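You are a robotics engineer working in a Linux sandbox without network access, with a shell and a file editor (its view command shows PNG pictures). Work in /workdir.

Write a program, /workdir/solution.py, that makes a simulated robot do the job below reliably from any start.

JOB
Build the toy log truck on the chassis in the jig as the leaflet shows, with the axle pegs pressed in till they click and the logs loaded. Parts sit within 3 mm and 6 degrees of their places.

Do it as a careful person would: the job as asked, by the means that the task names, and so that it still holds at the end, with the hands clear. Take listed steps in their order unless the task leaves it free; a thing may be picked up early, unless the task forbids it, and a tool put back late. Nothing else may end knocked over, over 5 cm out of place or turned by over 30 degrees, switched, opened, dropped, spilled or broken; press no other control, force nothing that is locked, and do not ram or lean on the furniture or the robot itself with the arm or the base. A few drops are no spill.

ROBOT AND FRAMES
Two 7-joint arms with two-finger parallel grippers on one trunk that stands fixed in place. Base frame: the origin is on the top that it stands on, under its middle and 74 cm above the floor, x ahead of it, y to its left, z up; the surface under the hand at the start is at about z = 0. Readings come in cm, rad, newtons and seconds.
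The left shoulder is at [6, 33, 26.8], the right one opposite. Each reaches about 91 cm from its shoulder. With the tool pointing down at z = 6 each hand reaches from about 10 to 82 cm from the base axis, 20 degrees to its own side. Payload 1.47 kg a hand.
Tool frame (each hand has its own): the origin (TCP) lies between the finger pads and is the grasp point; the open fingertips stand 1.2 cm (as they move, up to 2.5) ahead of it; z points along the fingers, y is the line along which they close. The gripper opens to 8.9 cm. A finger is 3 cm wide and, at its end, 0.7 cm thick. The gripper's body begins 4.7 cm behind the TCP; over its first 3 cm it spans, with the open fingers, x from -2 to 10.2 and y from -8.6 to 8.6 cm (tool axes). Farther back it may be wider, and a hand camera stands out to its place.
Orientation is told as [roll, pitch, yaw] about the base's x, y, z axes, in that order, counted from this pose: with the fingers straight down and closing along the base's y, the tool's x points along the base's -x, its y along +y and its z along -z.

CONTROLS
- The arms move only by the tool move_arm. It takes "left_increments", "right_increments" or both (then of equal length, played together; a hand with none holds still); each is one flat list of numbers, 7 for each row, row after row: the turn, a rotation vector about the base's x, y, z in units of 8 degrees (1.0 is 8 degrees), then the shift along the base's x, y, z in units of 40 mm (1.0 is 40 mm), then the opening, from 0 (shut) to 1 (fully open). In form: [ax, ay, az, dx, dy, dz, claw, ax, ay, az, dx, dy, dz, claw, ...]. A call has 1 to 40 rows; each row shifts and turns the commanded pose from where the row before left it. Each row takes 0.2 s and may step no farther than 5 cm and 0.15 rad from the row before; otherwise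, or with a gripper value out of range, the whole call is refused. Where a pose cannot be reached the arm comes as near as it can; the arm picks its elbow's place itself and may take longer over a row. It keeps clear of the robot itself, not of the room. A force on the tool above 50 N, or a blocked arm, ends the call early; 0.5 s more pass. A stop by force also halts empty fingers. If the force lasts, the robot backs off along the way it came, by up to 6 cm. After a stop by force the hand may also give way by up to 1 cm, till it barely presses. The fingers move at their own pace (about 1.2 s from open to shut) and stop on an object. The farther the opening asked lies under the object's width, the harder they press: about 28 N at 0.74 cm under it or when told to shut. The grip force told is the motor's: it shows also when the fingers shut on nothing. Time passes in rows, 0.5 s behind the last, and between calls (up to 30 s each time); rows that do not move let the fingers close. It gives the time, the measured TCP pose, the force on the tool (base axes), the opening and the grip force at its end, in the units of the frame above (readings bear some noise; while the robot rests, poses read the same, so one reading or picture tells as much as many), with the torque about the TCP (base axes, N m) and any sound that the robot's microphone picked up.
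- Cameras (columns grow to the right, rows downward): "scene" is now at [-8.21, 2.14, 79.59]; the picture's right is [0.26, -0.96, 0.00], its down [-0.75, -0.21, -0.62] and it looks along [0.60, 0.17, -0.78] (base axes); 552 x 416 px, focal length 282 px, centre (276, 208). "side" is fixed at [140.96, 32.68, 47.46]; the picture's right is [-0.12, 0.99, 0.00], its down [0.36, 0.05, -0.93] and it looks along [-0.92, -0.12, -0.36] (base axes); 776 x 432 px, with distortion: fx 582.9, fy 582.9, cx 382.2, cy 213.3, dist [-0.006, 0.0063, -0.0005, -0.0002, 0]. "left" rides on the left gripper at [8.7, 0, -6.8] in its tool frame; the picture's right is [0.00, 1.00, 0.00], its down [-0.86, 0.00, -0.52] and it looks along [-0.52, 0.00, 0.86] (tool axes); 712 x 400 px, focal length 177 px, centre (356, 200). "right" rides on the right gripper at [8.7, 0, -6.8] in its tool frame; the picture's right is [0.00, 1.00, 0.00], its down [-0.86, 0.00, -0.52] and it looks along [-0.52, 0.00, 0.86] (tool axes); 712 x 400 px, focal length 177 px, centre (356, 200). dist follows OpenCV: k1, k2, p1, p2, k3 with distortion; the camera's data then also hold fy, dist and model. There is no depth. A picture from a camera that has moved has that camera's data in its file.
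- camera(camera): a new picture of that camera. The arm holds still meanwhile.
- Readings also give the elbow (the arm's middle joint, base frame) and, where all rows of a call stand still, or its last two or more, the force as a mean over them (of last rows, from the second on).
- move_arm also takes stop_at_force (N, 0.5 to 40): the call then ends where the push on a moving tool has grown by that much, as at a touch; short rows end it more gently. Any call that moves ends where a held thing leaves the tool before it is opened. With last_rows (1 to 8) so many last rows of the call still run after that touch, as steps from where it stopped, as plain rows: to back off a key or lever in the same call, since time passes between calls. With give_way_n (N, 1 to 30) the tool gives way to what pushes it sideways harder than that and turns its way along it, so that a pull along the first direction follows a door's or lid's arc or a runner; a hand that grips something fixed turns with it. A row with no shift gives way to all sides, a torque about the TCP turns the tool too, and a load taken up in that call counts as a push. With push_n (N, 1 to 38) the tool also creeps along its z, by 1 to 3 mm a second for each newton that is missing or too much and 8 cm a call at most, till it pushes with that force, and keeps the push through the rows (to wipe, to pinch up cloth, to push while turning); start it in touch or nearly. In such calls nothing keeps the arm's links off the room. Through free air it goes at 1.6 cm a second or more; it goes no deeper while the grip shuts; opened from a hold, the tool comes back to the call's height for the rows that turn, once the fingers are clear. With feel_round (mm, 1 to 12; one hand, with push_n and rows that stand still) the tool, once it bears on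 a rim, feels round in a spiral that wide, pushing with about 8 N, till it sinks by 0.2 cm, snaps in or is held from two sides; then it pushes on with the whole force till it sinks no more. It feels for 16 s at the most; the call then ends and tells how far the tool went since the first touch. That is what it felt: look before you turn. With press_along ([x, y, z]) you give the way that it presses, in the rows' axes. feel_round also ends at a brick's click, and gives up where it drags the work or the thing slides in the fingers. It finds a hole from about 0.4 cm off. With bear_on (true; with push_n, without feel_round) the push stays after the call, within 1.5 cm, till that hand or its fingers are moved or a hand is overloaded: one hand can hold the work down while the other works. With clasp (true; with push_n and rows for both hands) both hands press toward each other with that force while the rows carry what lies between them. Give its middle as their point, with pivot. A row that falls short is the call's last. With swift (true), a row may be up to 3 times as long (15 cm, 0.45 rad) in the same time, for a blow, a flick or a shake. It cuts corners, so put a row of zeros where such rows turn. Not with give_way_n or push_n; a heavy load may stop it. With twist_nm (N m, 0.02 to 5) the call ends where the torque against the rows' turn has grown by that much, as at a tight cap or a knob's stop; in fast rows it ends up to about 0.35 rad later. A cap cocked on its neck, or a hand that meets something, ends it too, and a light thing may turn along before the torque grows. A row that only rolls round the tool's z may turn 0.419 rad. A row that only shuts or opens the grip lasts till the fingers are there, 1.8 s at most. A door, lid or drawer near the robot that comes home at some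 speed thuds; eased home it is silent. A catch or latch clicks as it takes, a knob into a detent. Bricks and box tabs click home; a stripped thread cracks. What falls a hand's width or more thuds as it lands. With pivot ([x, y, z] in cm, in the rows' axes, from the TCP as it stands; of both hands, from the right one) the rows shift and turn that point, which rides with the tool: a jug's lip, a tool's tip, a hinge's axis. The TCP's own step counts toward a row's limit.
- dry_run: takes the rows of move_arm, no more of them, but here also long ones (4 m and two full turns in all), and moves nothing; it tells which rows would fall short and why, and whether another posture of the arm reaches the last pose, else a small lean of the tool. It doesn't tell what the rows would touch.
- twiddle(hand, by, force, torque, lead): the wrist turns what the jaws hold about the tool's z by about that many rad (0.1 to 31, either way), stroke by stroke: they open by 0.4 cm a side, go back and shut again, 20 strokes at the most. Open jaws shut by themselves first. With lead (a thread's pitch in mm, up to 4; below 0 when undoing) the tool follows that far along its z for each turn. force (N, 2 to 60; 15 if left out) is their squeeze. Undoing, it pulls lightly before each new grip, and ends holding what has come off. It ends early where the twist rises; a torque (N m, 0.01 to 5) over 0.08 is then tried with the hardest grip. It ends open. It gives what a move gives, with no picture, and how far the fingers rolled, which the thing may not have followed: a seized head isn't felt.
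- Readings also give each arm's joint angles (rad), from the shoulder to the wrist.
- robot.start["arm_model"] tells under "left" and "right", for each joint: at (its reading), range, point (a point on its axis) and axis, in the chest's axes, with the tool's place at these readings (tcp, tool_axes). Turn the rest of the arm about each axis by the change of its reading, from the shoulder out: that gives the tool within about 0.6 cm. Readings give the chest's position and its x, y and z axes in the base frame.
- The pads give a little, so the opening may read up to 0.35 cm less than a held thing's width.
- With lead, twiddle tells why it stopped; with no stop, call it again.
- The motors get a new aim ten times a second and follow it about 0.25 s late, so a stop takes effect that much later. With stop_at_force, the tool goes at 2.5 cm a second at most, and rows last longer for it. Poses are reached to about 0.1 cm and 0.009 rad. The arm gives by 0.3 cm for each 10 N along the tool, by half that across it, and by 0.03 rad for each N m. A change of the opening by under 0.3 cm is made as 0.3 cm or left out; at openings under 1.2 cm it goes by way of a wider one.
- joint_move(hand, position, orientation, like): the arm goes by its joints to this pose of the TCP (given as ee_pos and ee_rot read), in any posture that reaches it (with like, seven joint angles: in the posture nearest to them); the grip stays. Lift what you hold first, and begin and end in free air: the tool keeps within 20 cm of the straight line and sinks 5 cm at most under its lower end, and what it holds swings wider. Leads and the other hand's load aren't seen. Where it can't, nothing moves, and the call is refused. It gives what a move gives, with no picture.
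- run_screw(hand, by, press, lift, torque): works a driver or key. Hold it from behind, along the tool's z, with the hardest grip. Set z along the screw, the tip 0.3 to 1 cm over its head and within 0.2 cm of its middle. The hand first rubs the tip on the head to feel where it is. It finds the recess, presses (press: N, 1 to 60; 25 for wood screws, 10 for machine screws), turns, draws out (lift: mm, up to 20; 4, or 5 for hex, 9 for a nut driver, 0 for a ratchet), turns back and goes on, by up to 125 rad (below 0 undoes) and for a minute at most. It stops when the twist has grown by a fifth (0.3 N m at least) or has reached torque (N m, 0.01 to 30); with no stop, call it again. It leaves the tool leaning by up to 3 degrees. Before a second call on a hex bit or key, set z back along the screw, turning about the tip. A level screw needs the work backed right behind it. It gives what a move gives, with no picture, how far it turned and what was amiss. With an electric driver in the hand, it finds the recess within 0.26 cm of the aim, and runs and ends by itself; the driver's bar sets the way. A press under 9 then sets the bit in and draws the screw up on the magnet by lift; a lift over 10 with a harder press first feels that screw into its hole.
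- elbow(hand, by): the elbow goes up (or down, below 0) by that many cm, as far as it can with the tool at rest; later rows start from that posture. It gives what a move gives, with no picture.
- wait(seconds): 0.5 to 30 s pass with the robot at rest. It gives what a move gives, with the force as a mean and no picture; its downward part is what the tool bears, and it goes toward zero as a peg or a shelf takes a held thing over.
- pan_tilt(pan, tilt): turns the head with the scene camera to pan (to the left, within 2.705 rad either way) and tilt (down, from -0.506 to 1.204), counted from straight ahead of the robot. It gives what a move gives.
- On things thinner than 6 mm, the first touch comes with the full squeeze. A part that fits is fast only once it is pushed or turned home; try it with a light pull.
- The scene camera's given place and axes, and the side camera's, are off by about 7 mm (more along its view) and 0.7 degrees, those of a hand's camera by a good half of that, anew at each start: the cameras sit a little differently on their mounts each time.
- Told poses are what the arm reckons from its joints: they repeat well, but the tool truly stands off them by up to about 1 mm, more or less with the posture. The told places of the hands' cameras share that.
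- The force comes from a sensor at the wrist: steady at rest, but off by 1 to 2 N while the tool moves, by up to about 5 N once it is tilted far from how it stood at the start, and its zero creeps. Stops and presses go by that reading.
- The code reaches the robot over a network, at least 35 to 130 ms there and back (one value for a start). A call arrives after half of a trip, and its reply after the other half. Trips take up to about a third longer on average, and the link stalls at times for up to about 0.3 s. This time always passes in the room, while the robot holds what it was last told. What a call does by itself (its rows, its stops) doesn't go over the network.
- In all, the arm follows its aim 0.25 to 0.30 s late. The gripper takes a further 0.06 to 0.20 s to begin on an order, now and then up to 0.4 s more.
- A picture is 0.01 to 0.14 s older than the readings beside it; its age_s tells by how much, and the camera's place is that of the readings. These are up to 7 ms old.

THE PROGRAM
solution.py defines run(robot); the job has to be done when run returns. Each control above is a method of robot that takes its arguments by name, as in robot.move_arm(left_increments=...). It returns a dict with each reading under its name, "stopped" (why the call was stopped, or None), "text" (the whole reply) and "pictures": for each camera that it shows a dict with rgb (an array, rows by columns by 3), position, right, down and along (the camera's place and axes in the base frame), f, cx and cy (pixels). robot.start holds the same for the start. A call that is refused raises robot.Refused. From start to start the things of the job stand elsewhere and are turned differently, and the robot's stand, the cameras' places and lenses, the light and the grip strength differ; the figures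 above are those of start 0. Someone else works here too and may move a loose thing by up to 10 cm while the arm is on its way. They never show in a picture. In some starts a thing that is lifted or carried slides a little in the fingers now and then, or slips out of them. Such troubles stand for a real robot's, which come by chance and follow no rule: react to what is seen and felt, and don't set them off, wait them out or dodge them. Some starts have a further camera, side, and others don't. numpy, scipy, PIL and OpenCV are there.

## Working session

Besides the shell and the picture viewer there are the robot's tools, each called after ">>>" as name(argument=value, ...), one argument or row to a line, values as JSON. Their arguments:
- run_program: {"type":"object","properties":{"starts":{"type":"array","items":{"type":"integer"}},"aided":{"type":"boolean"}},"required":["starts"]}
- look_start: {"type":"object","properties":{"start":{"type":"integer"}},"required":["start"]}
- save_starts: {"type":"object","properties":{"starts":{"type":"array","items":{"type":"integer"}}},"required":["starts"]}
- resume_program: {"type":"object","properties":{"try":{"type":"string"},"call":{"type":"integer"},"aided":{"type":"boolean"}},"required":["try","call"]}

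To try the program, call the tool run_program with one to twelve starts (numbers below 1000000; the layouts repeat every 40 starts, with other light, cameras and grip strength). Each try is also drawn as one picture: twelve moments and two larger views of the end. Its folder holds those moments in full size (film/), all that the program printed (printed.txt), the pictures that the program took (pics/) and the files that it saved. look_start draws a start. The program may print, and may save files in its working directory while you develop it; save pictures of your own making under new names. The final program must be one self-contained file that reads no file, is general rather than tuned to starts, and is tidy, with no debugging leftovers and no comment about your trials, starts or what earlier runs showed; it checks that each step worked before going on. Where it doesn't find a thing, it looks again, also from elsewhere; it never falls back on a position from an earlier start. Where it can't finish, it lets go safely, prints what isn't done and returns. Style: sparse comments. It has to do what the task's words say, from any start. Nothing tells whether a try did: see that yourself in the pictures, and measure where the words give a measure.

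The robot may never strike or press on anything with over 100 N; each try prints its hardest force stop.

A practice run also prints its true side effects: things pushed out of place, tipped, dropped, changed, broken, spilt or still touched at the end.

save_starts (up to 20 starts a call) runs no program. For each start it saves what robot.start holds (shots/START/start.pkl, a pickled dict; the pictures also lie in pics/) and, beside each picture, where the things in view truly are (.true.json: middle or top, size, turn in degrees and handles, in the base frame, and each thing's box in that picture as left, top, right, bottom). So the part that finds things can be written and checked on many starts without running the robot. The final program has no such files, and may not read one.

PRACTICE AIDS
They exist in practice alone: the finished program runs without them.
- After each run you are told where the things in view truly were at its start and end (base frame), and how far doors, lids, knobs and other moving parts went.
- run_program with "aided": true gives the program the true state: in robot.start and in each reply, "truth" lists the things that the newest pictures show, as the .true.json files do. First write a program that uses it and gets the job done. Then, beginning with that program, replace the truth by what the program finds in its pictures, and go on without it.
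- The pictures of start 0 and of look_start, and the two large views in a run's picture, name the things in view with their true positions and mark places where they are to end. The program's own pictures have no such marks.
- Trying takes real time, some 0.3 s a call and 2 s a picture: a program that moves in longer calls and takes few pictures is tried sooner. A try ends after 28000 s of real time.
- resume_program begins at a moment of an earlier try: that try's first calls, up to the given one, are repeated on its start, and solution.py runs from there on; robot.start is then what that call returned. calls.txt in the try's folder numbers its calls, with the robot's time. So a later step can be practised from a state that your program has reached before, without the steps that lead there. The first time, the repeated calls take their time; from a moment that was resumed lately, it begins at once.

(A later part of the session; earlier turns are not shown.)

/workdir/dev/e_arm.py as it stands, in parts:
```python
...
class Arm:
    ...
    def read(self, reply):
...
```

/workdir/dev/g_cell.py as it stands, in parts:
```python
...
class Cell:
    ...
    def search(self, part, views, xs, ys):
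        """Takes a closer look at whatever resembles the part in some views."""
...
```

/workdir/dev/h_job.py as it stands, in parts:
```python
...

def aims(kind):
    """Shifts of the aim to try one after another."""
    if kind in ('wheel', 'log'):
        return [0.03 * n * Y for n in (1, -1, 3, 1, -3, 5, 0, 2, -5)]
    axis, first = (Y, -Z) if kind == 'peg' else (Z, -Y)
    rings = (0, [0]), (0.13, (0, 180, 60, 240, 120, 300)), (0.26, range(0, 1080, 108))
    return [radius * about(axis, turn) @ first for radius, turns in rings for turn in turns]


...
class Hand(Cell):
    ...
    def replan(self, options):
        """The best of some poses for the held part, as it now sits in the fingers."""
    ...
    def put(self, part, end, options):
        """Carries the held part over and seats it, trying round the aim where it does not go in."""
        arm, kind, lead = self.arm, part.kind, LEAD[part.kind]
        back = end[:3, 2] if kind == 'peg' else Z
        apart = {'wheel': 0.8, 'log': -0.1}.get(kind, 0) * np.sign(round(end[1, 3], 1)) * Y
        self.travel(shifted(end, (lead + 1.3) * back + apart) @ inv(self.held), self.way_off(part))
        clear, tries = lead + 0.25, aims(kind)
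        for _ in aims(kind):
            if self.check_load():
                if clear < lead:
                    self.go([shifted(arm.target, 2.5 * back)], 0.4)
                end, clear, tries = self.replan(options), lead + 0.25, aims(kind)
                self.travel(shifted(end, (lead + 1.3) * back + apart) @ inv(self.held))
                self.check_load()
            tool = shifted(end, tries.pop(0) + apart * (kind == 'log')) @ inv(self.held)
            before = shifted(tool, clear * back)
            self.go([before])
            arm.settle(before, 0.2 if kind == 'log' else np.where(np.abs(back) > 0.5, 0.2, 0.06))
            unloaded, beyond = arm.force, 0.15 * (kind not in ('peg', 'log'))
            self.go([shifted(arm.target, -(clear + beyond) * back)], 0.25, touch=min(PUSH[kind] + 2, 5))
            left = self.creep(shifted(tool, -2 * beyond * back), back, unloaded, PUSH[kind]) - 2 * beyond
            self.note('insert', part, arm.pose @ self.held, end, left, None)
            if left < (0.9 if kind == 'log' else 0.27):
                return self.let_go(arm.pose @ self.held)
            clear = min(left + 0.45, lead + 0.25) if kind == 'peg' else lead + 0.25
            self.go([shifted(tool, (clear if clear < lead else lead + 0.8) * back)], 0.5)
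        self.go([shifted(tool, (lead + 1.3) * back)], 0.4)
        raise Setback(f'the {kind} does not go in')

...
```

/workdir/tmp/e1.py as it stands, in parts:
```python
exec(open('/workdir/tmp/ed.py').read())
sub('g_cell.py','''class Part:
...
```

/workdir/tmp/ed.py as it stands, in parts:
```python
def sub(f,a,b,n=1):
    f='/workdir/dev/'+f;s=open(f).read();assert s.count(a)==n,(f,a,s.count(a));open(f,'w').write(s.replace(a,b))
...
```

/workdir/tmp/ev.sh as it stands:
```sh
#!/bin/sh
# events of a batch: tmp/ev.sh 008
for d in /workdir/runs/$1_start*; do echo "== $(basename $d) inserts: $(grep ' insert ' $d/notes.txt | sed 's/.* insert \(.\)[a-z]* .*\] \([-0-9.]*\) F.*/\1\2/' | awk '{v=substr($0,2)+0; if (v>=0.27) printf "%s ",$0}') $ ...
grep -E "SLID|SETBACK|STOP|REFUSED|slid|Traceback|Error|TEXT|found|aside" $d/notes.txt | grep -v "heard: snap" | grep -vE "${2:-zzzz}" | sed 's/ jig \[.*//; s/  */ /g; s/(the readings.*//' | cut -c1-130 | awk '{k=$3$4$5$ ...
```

>>> run_program(
  starts=[200,201,202,203,204,205,206,207,208,209,210,211],
)

```text
start 200: the program ran to its end; ended at 814 s after 532 calls; force stops 0; side effects: none; picture: runs/023_start200/film.png
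truly, at the start (base frame, cm): log truck cab middle [81.1, 19.3, 3.6], turned 34.0 degrees; walnut truck wheel middle [66.8, 8.8, 3.9], turned 45.0 degrees; walnut truck wheel middle [41.3, 34.2, 3.9], turned 45.0 degrees; walnut truck wheel middle [61.1, 3.1, 3.9], turned 45.0 degrees; walnut truck wheel middle [35.7, 28.6, 3.9], turned 45.0 degrees; red stake middle [72.1, 3.5, 4.3], turned 135.0 degrees; red stake middle [68.2, -0.4, 4.3], turned 135.0 degrees; red stake middle [76.0, -0.4, 4.3], turned 135.0 degrees; red stake middle [72.1, -4.3, 4.3], turned 135.0 degrees; oak toy log middle [31.2, 34.6, 2.5], turned 135.0 degrees; oak toy log middle [27.3, 38.5, 2.5], turned 135.0 degrees; oak toy log middle [39.3, 47.0, 2.5], turned 135.0 degrees; headed axle peg middle [74.9, 17.0, 3.2], turned -136.0 degrees; headed axle peg middle [49.6, 42.3, 3.2], turned -135.0 degrees; headed axle peg middle [71.3, 13.5, 3.2], turned -136.0 degrees; headed axle peg middle [46.1, 38.8, 3.2], turned -135.0 degrees
truly, at the end (base frame, cm): log truck cab middle [58.5, 25.8, 8.1], turned 135.0 degrees; walnut truck wheel middle [62.0, 23.0, 3.9], turned -135.0 degrees; walnut truck wheel middle [55.6, 29.5, 3.9], turned -135.0 degrees; walnut truck wheel middle [52.9, 13.9, 3.9], turned 45.0 degrees; walnut truck wheel middle [46.5, 20.4, 3.9], turned 45.0 degrees; red stake middle [51.3, 23.0, 6.8], turned 165.0 degrees; red stake middle [45.6, 17.4, 6.8], turned 165.0 degrees; red stake middle [49.8, 13.1, 6.8], turned -133.0 degrees; red stake middle [55.5, 18.6, 6.8], turned -151.0 degrees; oak toy log middle [51.5, 17.2, 6.3], turned 134.0 degrees; oak toy log middle [49.8, 19.0, 6.3], turned 135.0 degrees; oak toy log middle [50.6, 18.0, 8.1], turned 134.0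 degrees; headed axle peg middle [61.7, 23.2, 3.9], turned -135.0 degrees; headed axle peg middle [55.9, 29.1, 3.9], turned -135.0 degrees; headed axle peg middle [52.6, 14.2, 3.9], turned -135.0 degrees; headed axle peg middle [46.8, 20.2, 3.9], turned -135.0 degrees
Setback: the stake slipped out of the fingers
Setback: the stake slipped out of the fingers
The truck is built.

start 201: the program ran to its end; ended at 662 s after 485 calls; force stops 0; side effects: none; picture: runs/023_start201/film.png
truly, at the start (base frame, cm): log truck cab middle [71.1, -11.4, 4.3], turned 65.0 degrees; walnut truck wheel middle [66.8, 8.8, 3.9], turned 45.0 degrees; walnut truck wheel middle [41.3, 34.2, 3.9], turned 45.0 degrees; walnut truck wheel middle [61.1, 3.1, 3.9], turned 45.0 degrees; walnut truck wheel middle [35.7, 28.6, 3.9], turned 45.0 degrees; red stake middle [72.1, 3.5, 4.3], turned 135.0 degrees; red stake middle [68.2, -0.4, 4.3], turned 135.0 degrees; red stake middle [76.0, -0.4, 4.3], turned 135.0 degrees; red stake middle [72.1, -4.3, 4.3], turned 135.0 degrees; oak toy log middle [31.2, 34.6, 2.5], turned 135.0 degrees; oak toy log middle [27.3, 38.5, 2.5], turned 135.0 degrees; oak toy log middle [39.3, 47.0, 2.5], turned 135.0 degrees; headed axle peg middle [74.9, 17.0, 3.2], turned -136.0 degrees; headed axle peg middle [49.6, 42.3, 3.2], turned -135.0 degrees; headed axle peg middle [71.3, 13.5, 3.2], turned -136.0 degrees; headed axle peg middle [46.1, 38.8, 3.2], turned -135.0 degrees
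truly, at the end (base frame, cm): log truck cab middle [58.4, 25.9, 8.1], turned 135.0 degrees; walnut truck wheel middle [62.0, 23.0, 3.9], turned -135.0 degrees; walnut truck wheel middle [55.6, 29.4, 3.9], turned -135.0 degrees; walnut truck wheel middle [52.9, 13.9, 3.9], turned 45.0 degrees; walnut truck wheel middle [46.5, 20.4, 3.9], turned 45.0 degrees; red stake middle [51.2, 23.0, 6.8], turned 165.0 degrees; red stake middle [45.5, 17.4, 6.8], turned 165.0 degrees; red stake middle [55.5, 18.7, 6.8], turned -165.0 degrees; red stake middle [49.8, 13.1, 6.8], turned 150.0 degrees; oak toy log middle [51.4, 17.2, 6.3], turned 135.0 degrees; oak toy log middle [49.7, 19.0, 6.3], turned 135.0 degrees; oak toy log middle [50.5, 18.0, 8.1], turned 135.0 degrees; headed axle peg middle [61.7, 23.3, 3.9], turned -135.0 degrees; headed axle peg middle [55.9, 29.1, 3.9], turned -135.0 degrees; headed axle peg middle [52.7, 14.2, 3.9], turned -135.0 degrees; headed axle peg middle [46.7, 20.2, 3.9], turned -135.0 degrees
Setback: the wheel does not sit in its place
The truck is built.

start 202: the program ran to its end; ended at 653 s after 452 calls; force stops 0; side effects: none; picture: runs/023_start202/film.png
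truly, at the start (base frame, cm): log truck cab middle [85.3, 15.5, 3.7], turned 128.0 degrees; walnut truck wheel middle [66.8, 8.8, 3.9], turned 45.0 degrees; walnut truck wheel middle [41.3, 34.2, 3.9], turned 45.0 degrees; walnut truck wheel middle [61.1, 3.1, 3.9], turned 45.0 degrees; walnut truck wheel middle [35.7, 28.6, 3.9], turned 45.0 degrees; red stake middle [72.1, 3.5, 4.3], turned 135.0 degrees; red stake middle [68.2, -0.4, 4.3], turned 135.0 degrees; red stake middle [76.0, -0.4, 4.3], turned 135.0 degrees; red stake middle [72.1, -4.3, 4.3], turned 135.0 degrees; oak toy log middle [31.2, 34.6, 2.5], turned 135.0 degrees; oak toy log middle [27.3, 38.5, 2.5], turned 135.0 degrees; oak toy log middle [39.3, 47.0, 2.5], turned 135.0 degrees; headed axle peg middle [74.9, 17.0, 3.2], turned -136.0 degrees; headed axle peg middle [49.6, 42.3, 3.2], turned -135.0 degrees; headed axle peg middle [71.3, 13.5, 3.2], turned -136.0 degrees; headed axle peg middle [46.1, 38.8, 3.2], turned -135.0 degrees
truly, at the end (base frame, cm): log truck cab middle [58.4, 25.9, 8.1], turned 135.0 degrees; walnut truck wheel middle [62.0, 23.0, 3.9], turned -135.0 degrees; walnut truck wheel middle [55.6, 29.4, 3.9], turned -135.0 degrees; walnut truck wheel middle [53.0, 14.0, 3.9], turned 45.0 degrees; walnut truck wheel middle [46.5, 20.5, 3.9], turned 45.0 degrees; red stake middle [51.2, 23.0, 6.8], turned 165.0 degrees; red stake middle [45.6, 17.3, 6.8], turned 165.0 degrees; red stake middle [55.6, 18.6, 6.8], turned -165.0 degrees; red stake middle [50.0, 13.0, 6.8], turned 120.0 degrees; oak toy log middle [51.6, 17.0, 6.3], turned 135.0 degrees; oak toy log middle [49.8, 19.0, 6.3], turned 135.0 degrees; oak toy log middle [50.7, 18.0, 8.0], turned 135.0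 degrees; headed axle peg middle [61.7, 23.3, 3.9], turned -135.0 degrees; headed axle peg middle [55.9, 29.1, 3.9], turned -135.0 degrees; headed axle peg middle [52.7, 14.2, 3.9], turned -135.0 degrees; headed axle peg middle [46.7, 20.2, 3.9], turned -135.0 degrees
Setback: the log slipped out of the fingers
The truck is built.

start 203: the program ran to its end; ended at 573 s after 425 calls; force stops 0; side effects: none; picture: runs/023_start203/film.png
truly, at the start (base frame, cm): log truck cab middle [84.2, 15.4, 4.3], turned -51.0 degrees; walnut truck wheel middle [66.8, 15.9, 3.9], turned 45.0 degrees; walnut truck wheel middle [41.3, 41.3, 3.9], turned 45.0 degrees; walnut truck wheel middle [61.1, 10.2, 3.9], turned 45.0 degrees; walnut truck wheel middle [35.7, 35.7, 3.9], turned 45.0 degrees; red stake middle [72.1, 10.6, 4.3], turned 135.0 degrees; red stake middle [68.2, 6.7, 4.3], turned 135.0 degrees; red stake middle [76.0, 6.7, 4.3], turned 135.0 degrees; red stake middle [72.1, 2.8, 4.3], turned 135.0 degrees; oak toy log middle [31.2, 41.7, 2.5], turned 135.0 degrees; oak toy log middle [27.3, 45.6, 2.5], turned 135.0 degrees; oak toy log middle [39.3, 54.0, 2.5], turned 135.0 degrees; headed axle peg middle [74.9, 24.1, 3.2], turned -136.0 degrees; headed axle peg middle [49.6, 49.4, 3.2], turned -135.0 degrees; headed axle peg middle [71.3, 20.6, 3.2], turned -136.0 degrees; headed axle peg middle [46.1, 45.9, 3.2], turned -135.0 degrees
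truly, at the end (base frame, cm): log truck cab middle [58.4, 32.9, 8.1], turned 135.0 degrees; walnut truck wheel middle [62.0, 30.1, 3.9], turned -135.0 degrees; walnut truck wheel middle [55.5, 36.5, 3.9], turned -135.0 degrees; walnut truck wheel middle [52.9, 21.0, 3.9], turned 45.0 degrees; walnut truck wheel middle [46.5, 27.4, 3.9], turned 45.0 degrees; red stake middle [51.2, 30.1, 6.8], turned 164.0 degrees; red stake middle [45.6, 24.4, 6.8], turned 150.0 degrees; red stake middle [55.5, 25.8, 6.8], turned 150.0 degrees; red stake middle [49.9, 20.1, 6.8], turned 165.0 degrees; oak toy log middle [51.5, 24.2, 6.3], turned 135.0 degrees; oak toy log middle [49.7, 26.1, 6.3], turned 136.0 degrees; oak toy log middle [50.6, 25.1, 8.1], turned 135.0 degrees; headed axle peg middle [61.7, 30.4, 3.9], turned -135.0 degrees; headed axle peg middle [55.9, 36.2, 3.9], turned -136.0 degrees; headed axle peg middle [52.6, 21.3, 3.9], turned -135.0 degrees; headed axle peg middle [46.8, 27.2, 3.9], turned -135.0 degrees
The truck is built.

start 204: the program ran to its end; ended at 588 s after 420 calls; force stops 0; side effects: none; picture: runs/023_start204/film.png
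truly, at the start (base frame, cm): log truck cab middle [59.1, -4.8, 4.3], turned -139.0 degrees; walnut truck wheel middle [66.8, 8.8, 3.9], turned 45.0 degrees; walnut truck wheel middle [41.3, 34.2, 3.9], turned 45.0 degrees; walnut truck wheel middle [61.1, 3.1, 3.9], turned 45.0 degrees; walnut truck wheel middle [35.7, 28.6, 3.9], turned 45.0 degrees; red stake middle [72.1, 3.5, 4.3], turned 135.0 degrees; red stake middle [68.2, -0.4, 4.3], turned 135.0 degrees; red stake middle [76.0, -0.4, 4.3], turned 135.0 degrees; red stake middle [72.1, -4.3, 4.3], turned 135.0 degrees; oak toy log middle [31.2, 34.6, 2.5], turned 135.0 degrees; oak toy log middle [27.3, 38.5, 2.5], turned 135.0 degrees; oak toy log middle [39.3, 47.0, 2.5], turned 135.0 degrees; headed axle peg middle [74.9, 17.0, 3.2], turned -136.0 degrees; headed axle peg middle [49.6, 42.3, 3.2], turned -135.0 degrees; headed axle peg middle [71.3, 13.5, 3.2], turned -136.0 degrees; headed axle peg middle [46.1, 38.8, 3.2], turned -135.0 degrees
truly, at the end (base frame, cm): log truck cab middle [58.4, 25.9, 8.1], turned 135.0 degrees; walnut truck wheel middle [62.0, 23.0, 3.9], turned -126.0 degrees; walnut truck wheel middle [55.5, 29.4, 3.9], turned -136.0 degrees; walnut truck wheel middle [52.9, 13.9, 3.9], turned 46.0 degrees; walnut truck wheel middle [46.5, 20.3, 3.9], turned 47.0 degrees; red stake middle [51.2, 23.0, 6.8], turned 165.0 degrees; red stake middle [45.6, 17.3, 6.8], turned 165.0 degrees; red stake middle [55.5, 18.7, 6.8], turned -165.0 degrees; red stake middle [49.9, 13.0, 6.8], turned 150.0 degrees; oak toy log middle [51.4, 17.1, 6.3], turned 135.0 degrees; oak toy log middle [49.6, 19.0, 6.3], turned 135.0 degrees; oak toy log middle [50.5, 18.0, 8.1], turned 135.0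 degrees; headed axle peg middle [61.6, 23.4, 3.9], turned -135.0 degrees; headed axle peg middle [55.8, 29.1, 3.9], turned -134.0 degrees; headed axle peg middle [52.7, 14.2, 3.9], turned -134.0 degrees; headed axle peg middle [46.8, 20.0, 3.9], turned -134.0 degrees
The truck is built.

start 205: the program ran to its end; ended at 619 s after 444 calls; force stops 0; side effects: none; picture: runs/023_start205/film.png
truly, at the start (base frame, cm): log truck cab middle [84.6, 20.5, 4.1], turned -77.0 degrees; walnut truck wheel middle [66.8, 15.9, 3.9], turned 45.0 degrees; walnut truck wheel middle [41.3, 41.3, 3.9], turned 45.0 degrees; walnut truck wheel middle [61.1, 10.2, 3.9], turned 45.0 degrees; walnut truck wheel middle [35.7, 35.7, 3.9], turned 45.0 degrees; red stake middle [72.1, 10.6, 4.3], turned 135.0 degrees; red stake middle [68.2, 6.7, 4.3], turned 135.0 degrees; red stake middle [76.0, 6.7, 4.3], turned 135.0 degrees; red stake middle [72.1, 2.8, 4.3], turned 135.0 degrees; oak toy log middle [31.2, 41.7, 2.5], turned 135.0 degrees; oak toy log middle [27.3, 45.6, 2.5], turned 135.0 degrees; oak toy log middle [39.3, 54.0, 2.5], turned 135.0 degrees; headed axle peg middle [74.9, 24.1, 3.2], turned -136.0 degrees; headed axle peg middle [49.6, 49.4, 3.2], turned -135.0 degrees; headed axle peg middle [71.3, 20.6, 3.2], turned -136.0 degrees; headed axle peg middle [46.1, 45.9, 3.2], turned -135.0 degrees
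truly, at the end (base frame, cm): log truck cab middle [58.4, 33.0, 8.1], turned 135.0 degrees; walnut truck wheel middle [62.0, 30.0, 3.9], turned -135.0 degrees; walnut truck wheel middle [55.5, 36.5, 3.9], turned -135.0 degrees; walnut truck wheel middle [52.9, 21.0, 3.9], turned 45.0 degrees; walnut truck wheel middle [46.5, 27.4, 3.9], turned 46.0 degrees; red stake middle [51.2, 30.0, 6.8], turned 166.0 degrees; red stake middle [45.6, 24.4, 6.8], turned 150.0 degrees; red stake middle [55.6, 25.6, 6.8], turned 150.0 degrees; red stake middle [50.0, 20.0, 6.8], turned 165.0 degrees; oak toy log middle [51.6, 24.0, 6.3], turned 135.0 degrees; oak toy log middle [49.7, 26.1, 6.3], turned 135.0 degrees; oak toy log middle [50.7, 25.1, 8.0], turned 135.0 degrees; headed axle peg middle [61.7, 30.4, 3.9], turned -135.0 degrees; headed axle peg middle [55.9, 36.2, 3.9], turned -135.0 degrees; headed axle peg middle [52.7, 21.3, 3.9], turned -135.0 degrees; headed axle peg middle [46.8, 27.1, 3.9], turned -135.0 degrees
The truck is built.

start 206: the program ran to its end; ended at 663 s after 479 calls; force stops 0; side effects: none; picture: runs/023_start206/film.png
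truly, at the start (base frame, cm): log truck cab middle [76.2, 7.2, 4.3], turned 54.0 degrees; walnut truck wheel middle [66.8, 8.8, 3.9], turned 45.0 degrees; walnut truck wheel middle [41.3, 34.2, 3.9], turned 45.0 degrees; walnut truck wheel middle [61.1, 3.1, 3.9], turned 45.0 degrees; walnut truck wheel middle [35.7, 28.6, 3.9], turned 45.0 degrees; red stake middle [72.1, 3.5, 4.3], turned 135.0 degrees; red stake middle [68.2, -0.4, 4.3], turned 135.0 degrees; red stake middle [76.0, -0.4, 4.3], turned 135.0 degrees; red stake middle [72.1, -4.3, 4.3], turned 135.0 degrees; oak toy log middle [31.2, 34.6, 2.5], turned 135.0 degrees; oak toy log middle [27.3, 38.5, 2.5], turned 135.0 degrees; oak toy log middle [39.3, 47.0, 2.5], turned 135.0 degrees; headed axle peg middle [74.9, 17.0, 3.2], turned -136.0 degrees; headed axle peg middle [49.6, 42.3, 3.2], turned -135.0 degrees; headed axle peg middle [71.3, 13.5, 3.2], turned -136.0 degrees; headed axle peg middle [46.1, 38.8, 3.2], turned -135.0 degrees
truly, at the end (base frame, cm): log truck cab middle [58.4, 25.9, 8.1], turned 135.0 degrees; walnut truck wheel middle [62.0, 23.0, 3.9], turned -135.0 degrees; walnut truck wheel middle [55.5, 29.4, 3.9], turned -135.0 degrees; walnut truck wheel middle [52.9, 13.9, 3.9], turned 45.0 degrees; walnut truck wheel middle [46.5, 20.4, 3.9], turned 45.0 degrees; red stake middle [51.2, 23.0, 6.8], turned 165.0 degrees; red stake middle [45.6, 17.3, 6.8], turned 165.0 degrees; red stake middle [55.6, 18.6, 6.8], turned -165.0 degrees; red stake middle [49.9, 13.0, 6.8], turned 150.0 degrees; oak toy log middle [51.6, 17.0, 6.3], turned 135.0 degrees; oak toy log middle [49.6, 18.9, 6.3], turned 135.0 degrees; oak toy log middle [50.6, 18.0, 8.0], turned 135.0 degrees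; headed axle peg middle [52.6, 14.2, 3.9], turned -135.0 degrees; headed axle peg middle [46.7, 20.1, 3.9], turned -135.0 degrees; headed axle peg middle [55.8, 29.1, 3.9], turned 45.0 degrees; headed axle peg middle [61.7, 23.3, 3.9], turned 45.0 degrees
The truck is built.

start 207: the program ran to its end; ended at 568 s after 405 calls; force stops 0; side effects: none; picture: runs/023_start207/film.png
truly, at the start (base frame, cm): log truck cab middle [65.7, 41.9, 2.9], turned 51.0 degrees; walnut truck wheel middle [66.8, 15.9, 3.9], turned 45.0 degrees; walnut truck wheel middle [41.3, 41.3, 3.9], turned 45.0 degrees; walnut truck wheel middle [61.1, 10.2, 3.9], turned 45.0 degrees; walnut truck wheel middle [35.7, 35.7, 3.9], turned 45.0 degrees; red stake middle [72.1, 10.6, 4.3], turned 135.0 degrees; red stake middle [68.2, 6.7, 4.3], turned 135.0 degrees; red stake middle [76.0, 6.7, 4.3], turned 135.0 degrees; red stake middle [72.1, 2.8, 4.3], turned 135.0 degrees; oak toy log middle [31.2, 41.7, 2.5], turned 135.0 degrees; oak toy log middle [27.3, 45.6, 2.5], turned 135.0 degrees; oak toy log middle [39.3, 54.0, 2.5], turned 135.0 degrees; headed axle peg middle [74.9, 24.1, 3.2], turned -136.0 degrees; headed axle peg middle [49.6, 49.4, 3.2], turned -135.0 degrees; headed axle peg middle [71.3, 20.6, 3.2], turned -136.0 degrees; headed axle peg middle [46.1, 45.9, 3.2], turned -135.0 degrees
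truly, at the end (base frame, cm): log truck cab middle [58.4, 32.9, 8.1], turned 136.0 degrees; walnut truck wheel middle [62.0, 30.1, 3.9], turned -135.0 degrees; walnut truck wheel middle [55.5, 36.5, 3.9], turned -135.0 degrees; walnut truck wheel middle [52.9, 21.0, 3.9], turned 45.0 degrees; walnut truck wheel middle [46.5, 27.5, 3.9], turned 45.0 degrees; red stake middle [51.2, 30.0, 6.8], turned 165.0 degrees; red stake middle [45.6, 24.4, 6.8], turned 151.0 degrees; red stake middle [55.5, 25.8, 6.8], turned 151.0 degrees; red stake middle [49.8, 20.1, 6.8], turned 166.0 degrees; oak toy log middle [51.4, 24.1, 6.3], turned 136.0 degrees; oak toy log middle [49.7, 26.0, 6.3], turned 135.0 degrees; oak toy log middle [50.6, 25.2, 8.1], turned 135.0 degrees; headed axle peg middle [61.7, 30.3, 3.9], turned -135.0 degrees; headed axle peg middle [55.9, 36.2, 3.9], turned -135.0 degrees; headed axle peg middle [52.6, 21.3, 3.9], turned -134.0 degrees; headed axle peg middle [46.8, 27.1, 3.9], turned -135.0 degrees
The truck is built.

start 208: the program ran to its end; ended at 545 s after 406 calls; force stops 0; side effects: none; picture: runs/023_start208/film.png
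truly, at the start (base frame, cm): log truck cab middle [63.0, -7.6, 4.3], turned 74.0 degrees; walnut truck wheel middle [66.8, 8.8, 3.9], turned 45.0 degrees; walnut truck wheel middle [41.3, 34.2, 3.9], turned 45.0 degrees; walnut truck wheel middle [61.1, 3.1, 3.9], turned 45.0 degrees; walnut truck wheel middle [35.7, 28.6, 3.9], turned 45.0 degrees; red stake middle [72.1, 3.5, 4.3], turned 135.0 degrees; red stake middle [68.2, -0.4, 4.3], turned 135.0 degrees; red stake middle [76.0, -0.4, 4.3], turned 135.0 degrees; red stake middle [72.1, -4.3, 4.3], turned 135.0 degrees; oak toy log middle [31.2, 34.6, 2.5], turned 135.0 degrees; oak toy log middle [27.3, 38.5, 2.5], turned 135.0 degrees; oak toy log middle [39.3, 47.0, 2.5], turned 135.0 degrees; headed axle peg middle [74.9, 17.0, 3.2], turned -136.0 degrees; headed axle peg middle [49.6, 42.3, 3.2], turned -135.0 degrees; headed axle peg middle [71.3, 13.5, 3.2], turned -136.0 degrees; headed axle peg middle [46.1, 38.8, 3.2], turned -135.0 degrees
truly, at the end (base frame, cm): log truck cab middle [58.4, 25.9, 8.1], turned 134.0 degrees; walnut truck wheel middle [62.0, 23.0, 3.9], turned -135.0 degrees; walnut truck wheel middle [55.5, 29.4, 3.9], turned -135.0 degrees; walnut truck wheel middle [52.9, 13.9, 3.9], turned 45.0 degrees; walnut truck wheel middle [46.5, 20.4, 3.9], turned 45.0 degrees; red stake middle [51.2, 23.0, 6.8], turned 165.0 degrees; red stake middle [45.5, 17.3, 6.8], turned 165.0 degrees; red stake middle [55.5, 18.7, 6.8], turned -165.0 degrees; red stake middle [49.9, 13.1, 6.8], turned 150.0 degrees; oak toy log middle [51.5, 17.2, 6.3], turned 135.0 degrees; oak toy log middle [49.6, 19.1, 6.3], turned 135.0 degrees; oak toy log middle [50.5, 18.0, 8.1], turned 135.0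 degrees; headed axle peg middle [61.7, 23.3, 3.9], turned -135.0 degrees; headed axle peg middle [55.8, 29.2, 3.9], turned -135.0 degrees; headed axle peg middle [52.6, 14.2, 3.9], turned -135.0 degrees; headed axle peg middle [46.8, 20.1, 3.9], turned -135.0 degrees
The truck is built.

start 209: the program ran to its end; ended at 587 s after 421 calls; force stops 0; side effects: none; picture: runs/023_start209/film.png
truly, at the start (base frame, cm): log truck cab middle [85.5, 6.0, 4.3], turned 73.0 degrees; walnut truck wheel middle [66.8, 8.8, 3.9], turned 45.0 degrees; walnut truck wheel middle [41.3, 34.2, 3.9], turned 45.0 degrees; walnut truck wheel middle [61.1, 3.1, 3.9], turned 45.0 degrees; walnut truck wheel middle [35.7, 28.6, 3.9], turned 45.0 degrees; red stake middle [72.1, 3.5, 4.3], turned 135.0 degrees; red stake middle [68.2, -0.4, 4.3], turned 135.0 degrees; red stake middle [76.0, -0.4, 4.3], turned 135.0 degrees; red stake middle [72.1, -4.3, 4.3], turned 135.0 degrees; oak toy log middle [31.2, 34.6, 2.5], turned 135.0 degrees; oak toy log middle [27.3, 38.5, 2.5], turned 135.0 degrees; oak toy log middle [39.3, 47.0, 2.5], turned 135.0 degrees; headed axle peg middle [74.9, 17.0, 3.2], turned -136.0 degrees; headed axle peg middle [49.6, 42.3, 3.2], turned -135.0 degrees; headed axle peg middle [71.3, 13.5, 3.2], turned -136.0 degrees; headed axle peg middle [46.1, 38.8, 3.2], turned -135.0 degrees
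truly, at the end (base frame, cm): log truck cab middle [58.4, 25.9, 8.1], turned 135.0 degrees; walnut truck wheel middle [62.0, 23.0, 3.9], turned -131.0 degrees; walnut truck wheel middle [55.5, 29.5, 3.9], turned -135.0 degrees; walnut truck wheel middle [52.9, 13.9, 3.9], turned 46.0 degrees; walnut truck wheel middle [46.5, 20.3, 3.9], turned 47.0 degrees; red stake middle [51.3, 23.0, 6.8], turned 165.0 degrees; red stake middle [45.6, 17.3, 6.8], turned 165.0 degrees; red stake middle [55.6, 18.7, 6.8], turned -165.0 degrees; red stake middle [49.9, 13.0, 6.8], turned 120.0 degrees; oak toy log middle [51.5, 16.9, 6.3], turned 135.0 degrees; oak toy log middle [49.7, 18.8, 6.3], turned 135.0 degrees; oak toy log middle [50.5, 17.8, 8.1], turned 135.0 degrees; headed axle peg middle [61.7, 23.4, 3.9], turned -135.0 degrees; headed axle peg middle [55.8, 29.2, 3.9], turned -134.0 degrees; headed axle peg middle [52.7, 14.3, 3.9], turned -134.0 degrees; headed axle peg middle [46.8, 20.0, 3.9], turned -135.0 degrees
The truck is built.

start 210: the program ran to its end; ended at 703 s after 468 calls; force stops 0; side effects: none; picture: runs/023_start210/film.png
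truly, at the start (base frame, cm): log truck cab middle [76.2, -7.1, 4.3], turned -156.0 degrees; walnut truck wheel middle [63.4, -8.8, 3.9], turned -135.0 degrees; walnut truck wheel middle [37.9, 16.7, 3.9], turned -135.0 degrees; walnut truck wheel middle [57.7, -14.4, 3.9], turned -135.0 degrees; walnut truck wheel middle [32.2, 11.0, 3.9], turned -135.0 degrees; red stake middle [68.6, -14.1, 4.3], turned 135.0 degrees; red stake middle [64.7, -18.0, 4.3], turned 135.0 degrees; red stake middle [72.5, -18.0, 4.3], turned 135.0 degrees; red stake middle [68.6, -21.9, 4.3], turned 135.0 degrees; oak toy log middle [27.6, 16.9, 2.5], turned 135.0 degrees; oak toy log middle [23.8, 20.8, 2.5], turned 135.0 degrees; oak toy log middle [35.8, 29.3, 2.5], turned 135.0 degrees; headed axle peg middle [71.3, -0.6, 3.2], turned -135.0 degrees; headed axle peg middle [46.1, 24.6, 3.2], turned 45.0 degrees; headed axle peg middle [67.8, -4.2, 3.2], turned -135.0 degrees; headed axle peg middle [42.5, 21.1, 3.2], turned 45.0 degrees
truly, at the end (base frame, cm): log truck cab middle [54.9, 8.2, 8.1], turned 135.0 degrees; walnut truck wheel middle [58.5, 5.3, 3.9], turned -135.0 degrees; walnut truck wheel middle [52.1, 11.8, 3.9], turned -135.0 degrees; walnut truck wheel middle [49.4, -3.7, 3.9], turned 45.0 degrees; walnut truck wheel middle [42.9, 2.8, 3.9], turned 45.0 degrees; red stake middle [47.7, 5.3, 6.8], turned -180.0 degrees; red stake middle [42.1, -0.3, 6.8], turned 90.0 degrees; red stake middle [52.0, 1.0, 6.8], turned -164.0 degrees; red stake middle [46.5, -4.6, 6.8], turned 90.0 degrees; oak toy log middle [47.9, -0.5, 6.3], turned 135.0 degrees; oak toy log middle [46.1, 1.2, 6.3], turned 135.0 degrees; oak toy log middle [47.0, 0.3, 8.1], turned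 135.0 degrees; headed axle peg middle [58.2, 5.6, 3.9], turned 45.0 degrees; headed axle peg middle [52.4, 11.5, 3.9], turned 45.0 degrees; headed axle peg middle [49.2, -3.4, 3.9], turned -135.0 degrees; headed axle peg middle [43.3, 2.5, 3.9], turned 45.0 degrees
The truck is built.

start 211: the program ran to its end; ended at 586 s after 406 calls; force stops 0; side effects: none; picture: runs/023_start211/film.png
truly, at the start (base frame, cm): log truck cab middle [56.6, 11.7, 4.3], turned 145.0 degrees; walnut truck wheel middle [66.8, 8.8, 3.9], turned 45.0 degrees; walnut truck wheel middle [41.3, 34.2, 3.9], turned 45.0 degrees; walnut truck wheel middle [61.1, 3.1, 3.9], turned 45.0 degrees; walnut truck wheel middle [35.7, 28.6, 3.9], turned 45.0 degrees; red stake middle [72.1, 3.5, 4.3], turned 135.0 degrees; red stake middle [68.2, -0.4, 4.3], turned 135.0 degrees; red stake middle [76.0, -0.4, 4.3], turned 135.0 degrees; red stake middle [72.1, -4.3, 4.3], turned 135.0 degrees; oak toy log middle [31.2, 34.6, 2.5], turned 135.0 degrees; oak toy log middle [27.3, 38.5, 2.5], turned 135.0 degrees; oak toy log middle [39.3, 47.0, 2.5], turned 135.0 degrees; headed axle peg middle [74.9, 17.0, 3.2], turned -136.0 degrees; headed axle peg middle [49.6, 42.3, 3.2], turned -135.0 degrees; headed axle peg middle [71.3, 13.5, 3.2], turned -136.0 degrees; headed axle peg middle [46.1, 38.8, 3.2], turned -135.0 degrees
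truly, at the end (base frame, cm): log truck cab middle [58.4, 25.9, 8.1], turned 136.0 degrees; walnut truck wheel middle [62.0, 23.0, 3.9], turned -133.0 degrees; walnut truck wheel middle [55.5, 29.4, 3.9], turned -135.0 degrees; walnut truck wheel middle [52.9, 14.0, 3.9], turned 45.0 degrees; walnut truck wheel middle [46.4, 20.4, 3.9], turned 45.0 degrees; red stake middle [51.2, 23.0, 6.8], turned 165.0 degrees; red stake middle [45.5, 17.3, 6.8], turned 165.0 degrees; red stake middle [55.5, 18.7, 6.8], turned -165.0 degrees; red stake middle [49.9, 13.0, 6.8], turned 150.0 degrees; oak toy log middle [51.4, 17.2, 6.3], turned 135.0 degrees; oak toy log middle [49.7, 19.0, 6.3], turned 135.0 degrees; oak toy log middle [50.5, 18.1, 8.1], turned 135.0 degrees; headed axle peg middle [61.6, 23.3, 3.9], turned -135.0 degrees; headed axle peg middle [55.8, 29.1, 3.9], turned -134.0 degrees; headed axle peg middle [52.6, 14.2, 3.9], turned -135.0 degrees; headed axle peg middle [46.8, 20.0, 3.9], turned -135.0 degrees
The truck is built.
```

```bash
cd /workdir; cp -r dev tmp/dev023; tmp/ev.sh 023 "aside" 6; grep -vE "creep" runs/023_start201/notes.txt | sed 's/  */ /g; s/ jig \[.*//' | grep -B9 -A3 "does not sit" | cut -c1-150
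```

```text
== 023_start200 inserts:  [532 814s] real 975 MB
[28 66s] found cab [ 16.8 -20.62 0.87] [ -12.9 10.5 -100.1] 0.72
[326 457s] STOP stopped in row 1 (left hand): the held thing left the tool; the commanded pose is now the measured one
[326 457s] SETBACK the stake slipped out of the fingers 0.00
[360 520s] found stake [-8.95 3.06 9.28] [151. -97. -0.1] 0.36
[368 530s] found stake [-0.94 3.03 9.25] [ -77.7 -162.1 0.4] 0.26
[375 540s] found 0.00
== 023_start201 inserts: w0.40 w0.41 w0.42 w0.42  [485 662s] real 837 MB
[28 60s] found cab [-11.22 -35.26 1.48] [ -0.1 0.1 -70.5] 0.78
[116 166s] SLID wheel [ 0.09 0.02 -0.39] [ 8.3 -0. 2.1] 0.61
[133 184s] SETBACK the wheel does not sit in its place 0.00
[166 237s] found wheel [-6.38 -4.54 4.3 ] [84.1 -0.4 -0.2] 0.89
== 023_start202 inserts: w0.45 w0.44  [452 652s] real 833 MB
[28 71s] found cab [ 17.21 -26.3 0.89] [-0.8 11.5 -6.8] 0.68
[357 486s] STOP stopped in row 15 (left hand): the held thing left the tool; the commanded pose is now the measured one
[357 486s] SETBACK the log slipped out of the fingers 0.00
[389 546s] found log [-5.9 9.96 2.56] [-22.6 88.5 -30.3] 0.95
== 023_start203 inserts: w0.48 p1.86 p1.83  [425 573s] real 757 MB
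[28 71s] found cab [ 11.86 -30.59 1.41] [ 0.5 0.1 174.2] 0.80
== 023_start204 inserts:  [420 588s] real 761 MB
[28 55s] found cab [-15.1 -22.19 1.45] [ 0.1 0.1 86.6] 0.92
== 023_start205 inserts: w0.50 w0.45 w0.41  [444 618s] real 812 MB
[28 72s] found cab [ 14.99 -27.29 1.38] [ 20.2 6.5 146.1] 0.71
== 023_start206 inserts: w0.44 w0.44 w0.46 w0.41 w0.45 w0.44 w0.50 w0.49  [479 664s] real 882 MB
[28 56s] found cab [ 5.48 -25.78 1.45] [ -0.1 -0. -80.6] 0.85
== 023_start207 inserts:  [405 568s] real 765 MB
[27 67s] found cab [17.63 1.22 0.05] [ 0.1 0.4 -83.7] 0.72
== 023_start208 inserts:  [406 545s] real 729 MB
[28 58s] found cab [-14.34 -26.89 1.49] [ -0.2 0.1 -60.7] 0.82
[264 337s] SLID cab [ 0.01 -0.13 -0.56] [-1.1 0.4 0.2] 1.04
== 023_start209 inserts: p1.87 p0.43  [421 587s] real 802 MB
[27 56s] found cab [ 11.14 -33.19 1.47] [ 0. -0.1 -62.4] 0.83
== 023_start210 inserts: p1.85 p1.84  [468 703s] real 1000 M
[41 100s] found cab [ 10.37 -25.87 1.45] [-0.2 0. 69. ] 0.81
[345 483s] REFUSED joint_move it found no way there; nothing moved
== 023_start211 inserts:  [406 586s] real 763 MB
[27 58s] found cab [-5.19 -8.73 1.43] [-0.1 0.1 9.8] 0.93
[103 150s] pick wheel [-0.05 0.13 -0.07] [ 0.6 -0. -0.2] 1.00
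[108 158s] held wheel [0.01 0.01 0.02] [0. 0. 0.] 0.59
[114 165s] insert wheel [ 0.06 -0.04 0.42] [ 0.2 0.1 -0. ] 0.42 F [-1.3 -0.8 5.2] w 4.95
[116 166s] held wheel [0. 0.01 0.01] [-1.1 0. -0.3] 0.49
[116 166s] SLID wheel [ 0.09 0.02 -0.39] [ 8.3 -0. 2.1] 0.61
[119 170s] held wheel [-0. 0.03 0. ] [-0.5 -0. -0.1] 0.81
[122 173s] insert wheel [-0.08 -0.02 0.02] [-0.3 -0.2 0. ] 0.02 F [-1.6 -0.4 6.1] w 4.95
[126 176s] done wheel [-0.09 0.08 0.29] [-6.4 -0.4 -2.4] 0.77
[133 184s] stock wheel [-0.19 0.06 0.39] [-5.5 -0. -0.7] 0.86
[133 184s] SETBACK the wheel does not sit in its place 0.00
[150 213s] OVERVIEW [0.84 0.85 0.86 0.76 0.75]
[150 213s] stock wheel [-0.04 0.03 -0.01] [ 0.4 -0. -0.1] 0.74
[150 213s] stock wheel [-0.03 -0.07 0.02] [-2.2 0. -0.6] 0.88
```

View /workdir/runs/023_start204/film.png

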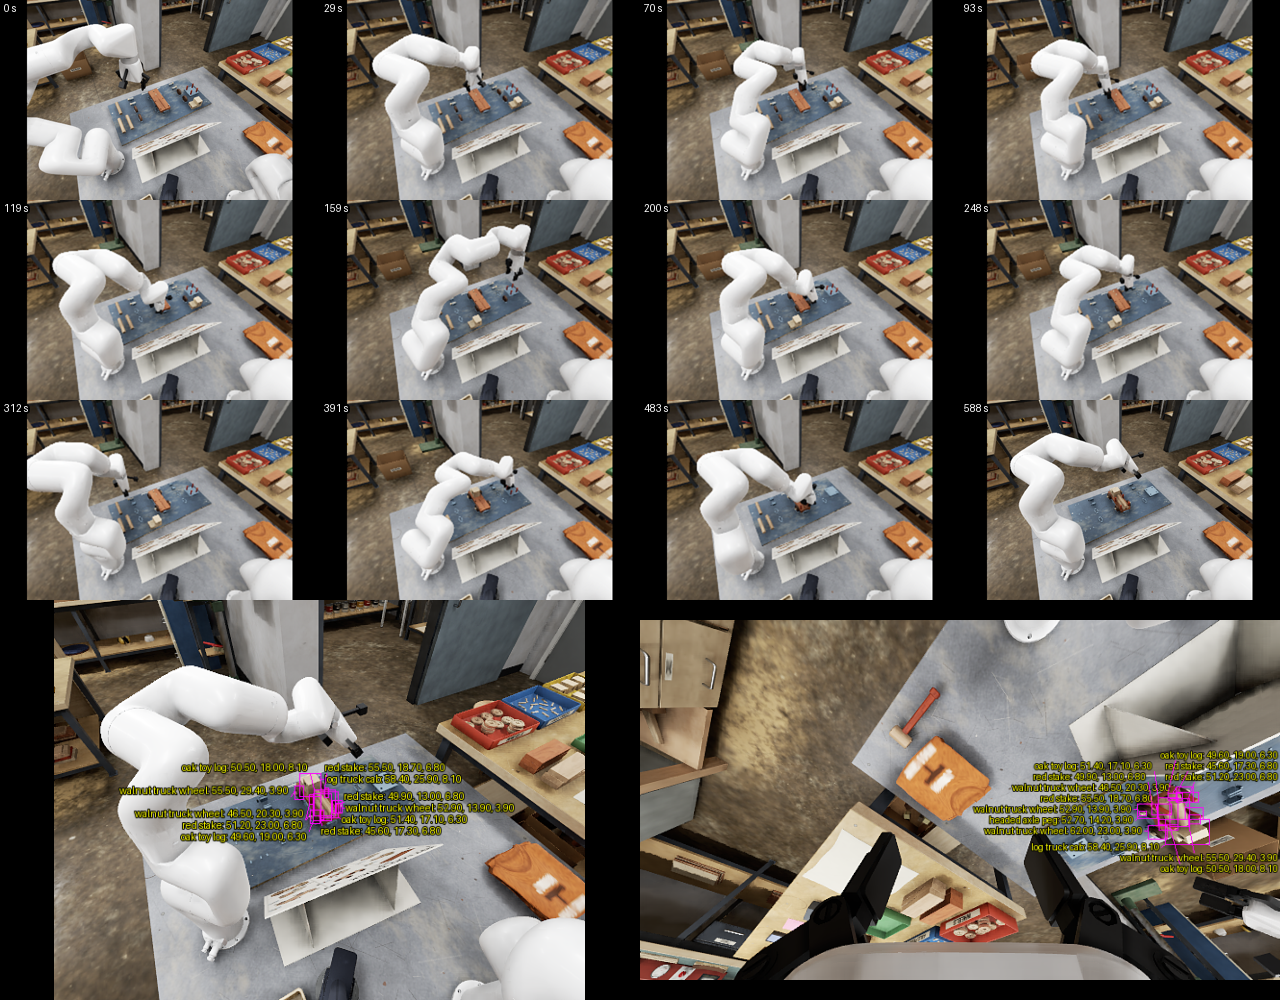

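```bash
cd /workdir && grep "stock wheel" runs/023_start204/notes.txt | tail -4 | cut -c1-90; python3 - <<'E'
import glob,re,os,numpy as np
rows=[]
for d in sorted(glob.glob('runs/0[12][0-9]_start*')):
    if d[5:8] not in('010','016','019','021','022','023'): continue
    n=-1
    for l in open(d+'/notes.txt'):
        if 'SETBACK' in l: break
        if 'TAKE wheel' in l: n+=1;k=0
        m=re.search(r'pick.* wheel \[(.*?)\]',l)
        if m: pick=[float(x) for x in m[1].split()]
        m=re.search(r'held.* wheel \[(.*?)\] \[(.*?)\]',l)
        if m: held=[float(x) for x in (m[1]+' '+m[2]).split()]
        m=re.search(r'insert wheel \[(.*?)\] \[(.*?)\] (\S+) F \[(.*?)\]',l)
        if m and n<4: v=[float(x) for x in m[1].split()];rows.append((n,k,v[0],v[1],float(m[3])>.27,pick[1],*[float(x) for x in m[2].split()],*[float(x) for x in m[4].split()]));k+=1
r=np.array(rows);np.set_printoptions(precision=2,suppress=True,linewidth=200)
for n in range(4):
    q=r[r[:,0]==n];print('wheel',n,'tries',np.bincount(q[:,1].astype(int)))
    for k in range(3):
        a=q[q[:,1]==k]
        for miss in (0,1):
            b=a[a[:,4]==miss]
            if len(b): print('  try',k,'miss' if miss else 'ok  ',len(b),'dy',b[:,3].mean().round(3),b[:,3].std().round(3),'pick dy',b[:,5].mean().round(3),b[:,5].std().round(3),'rot',b[:,6:9].mean(0),'F',b[:,9:].mean(0))
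E
```

```text
[419 586s] stock wheel [-0.01  0.06 -0.04] [0.6 0.  0.2] 0.79 jig [-0.02 -0.02  0.01] 0.87
[419 586s] stock wheel [ 0.02  0.13 -0.02] [-0.7 -0.  -0.3] 0.79 jig [-0.02 -0.02  0.01] 0
[419 586s] stock wheel [ 0.   -0.09  0.  ] [ 0.3  0.  -0.1] 0.93 jig [-0.02 -0.02  0.01] 0
[419 586s] stock wheel [-0.01 -0.06 -0.  ] [-0.9 -0.   0.4] 0.81 jig [-0.02 -0.02  0.01] 0
wheel 0 tries [40  9]
  try 0 ok   30 dy -0.017 0.031 pick dy 0.073 0.039 rot [-0.   -0.01  0.06] F [-0.65  0.97  4.44]
  try 0 miss 10 dy -0.004 0.039 pick dy 0.065 0.045 rot [-0.02  0.06  0.06] F [-0.62 -0.06  4.82]
  try 1 ok   9 dy -0.052 0.03 pick dy 0.061 0.045 rot [ 0.17  0.01 -0.03] F [-0.87  1.24  4.62]
wheel 1 tries [37  3  2]
  try 0 ok   34 dy 0.004 0.032 pick dy 0.036 0.035 rot [-0.11 -0.04 -0.06] F [-1.02  1.01  4.81]
  try 0 miss 3 dy -0.043 0.024 pick dy 0.09 0.008 rot [-0.23 -0.17 -0.13] F [-0.57  1.3   6.03]
  try 1 ok   1 dy -0.03 0.0 pick dy 0.09 0.0 rot [-0.1  0.  -0.3] F [-0.5  1.2  6.1]
  try 1 miss 2 dy -0.075 0.035 pick dy 0.09 0.01 rot [-0.45 -0.05  0.05] F [0.1  0.9  5.55]
  try 2 ok   2 dy 0.035 0.025 pick dy 0.09 0.01 rot [ 0.05  0.15 -0.1 ] F [-1.45  1.25  4.75]
wheel 2 tries [37  7  6]
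  try 0 ok   30 dy -0.0 0.039 pick dy 0.027 0.027 rot [-0.2  -0.07  0.03] F [-0.54  1.24  5.33]
  try 0 miss 7 dy -0.027 0.026 pick dy 0.076 0.038 rot [-0.33 -0.04 -0.03] F [-0.83  1.41  6.59]
  try 1 ok   1 dy 0.05 0.0 pick dy 0.11 0.0 rot [-0.2 -0.5 -0.2] F [-0.6  1.7  5.1]
  try 1 miss 6 dy -0.02 0.018 pick dy 0.07 0.038 rot [-0.27 -0.13  0.12] F [-0.47  1.72  5.67]
  try 2 ok   6 dy 0.047 0.03 pick dy 0.07 0.038 rot [-0.05 -0.03  0.12] F [-0.35  1.4   5.6 ]
wheel 3 tries [36  8  3  3  1  1  1]
  try 0 ok   28 dy -0.026 0.036 pick dy 0.073 0.038 rot [ 0.02 -0.01  0.01] F [-0.49  1.53  5.12]
  try 0 miss 8 dy -0.042 0.04 pick dy 0.065 0.042 rot [ 0.09  0.11 -0.05] F [-0.36 -0.24  4.85]
  try 1 ok   5 dy -0.066 0.034 pick dy 0.076 0.043 rot [ 0.02 -0.18  0.14] F [-0.44  1.1   5.48]
  try 1 miss 3 dy -0.097 0.034 pick dy 0.047 0.031 rot [ 0.1  -0.47  0.  ] F [-0.6  -0.37  4.47]
  try 2 miss 3 dy 0.1 0.037 pick dy 0.047 0.031 rot [-0.07  0.07  0.03] F [-1.07 -0.4   6.1 ]
```

```bash
cd /workdir && python3 - <<'E'
exec(open('/workdir/tmp/ed.py').read())
sub('h_job.py','''def aims(kind):
    """Shifts of the aim to try one after another."""
    if kind in ('wheel', 'log'):
        return [0.03 * n * Y for n in (1, -1, 3, 1, -3, 5, 0, 2, -5)]
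''','''def aims(kind, goal):
    """Shifts of the aim to try one after another."""
    if kind in ('wheel', 'log'):
        return [np.copysign(0.03, goal[1, 3]) * n * Y for n in (0.7, 2.7, -1.3, 0.7, 4.7, -3.3, 1.7, -0.3, -5)]
''')
sub('h_job.py','''        clear, tries = lead + 0.25, aims(kind)
        for _ in aims(kind):
''','''        clear, tries = lead + 0.25, aims(kind, end)
        for _ in range(len(tries)):
''')
sub('h_job.py','self.replan(options), lead + 0.25, aims(kind)','self.replan(options), lead + 0.25, aims(kind, end)')
E
./mk.sh; export OMP_NUM_THREADS=1 OPENBLAS_NUM_THREADS=1; timeout 200 python3 tmp/blind.py 12
```

```text
12 [] 458s w3.6/7 p4.1/6 c5.4/7 s3.8/7 l5.6/10 cab@8(c2 l15 s0.90)
```

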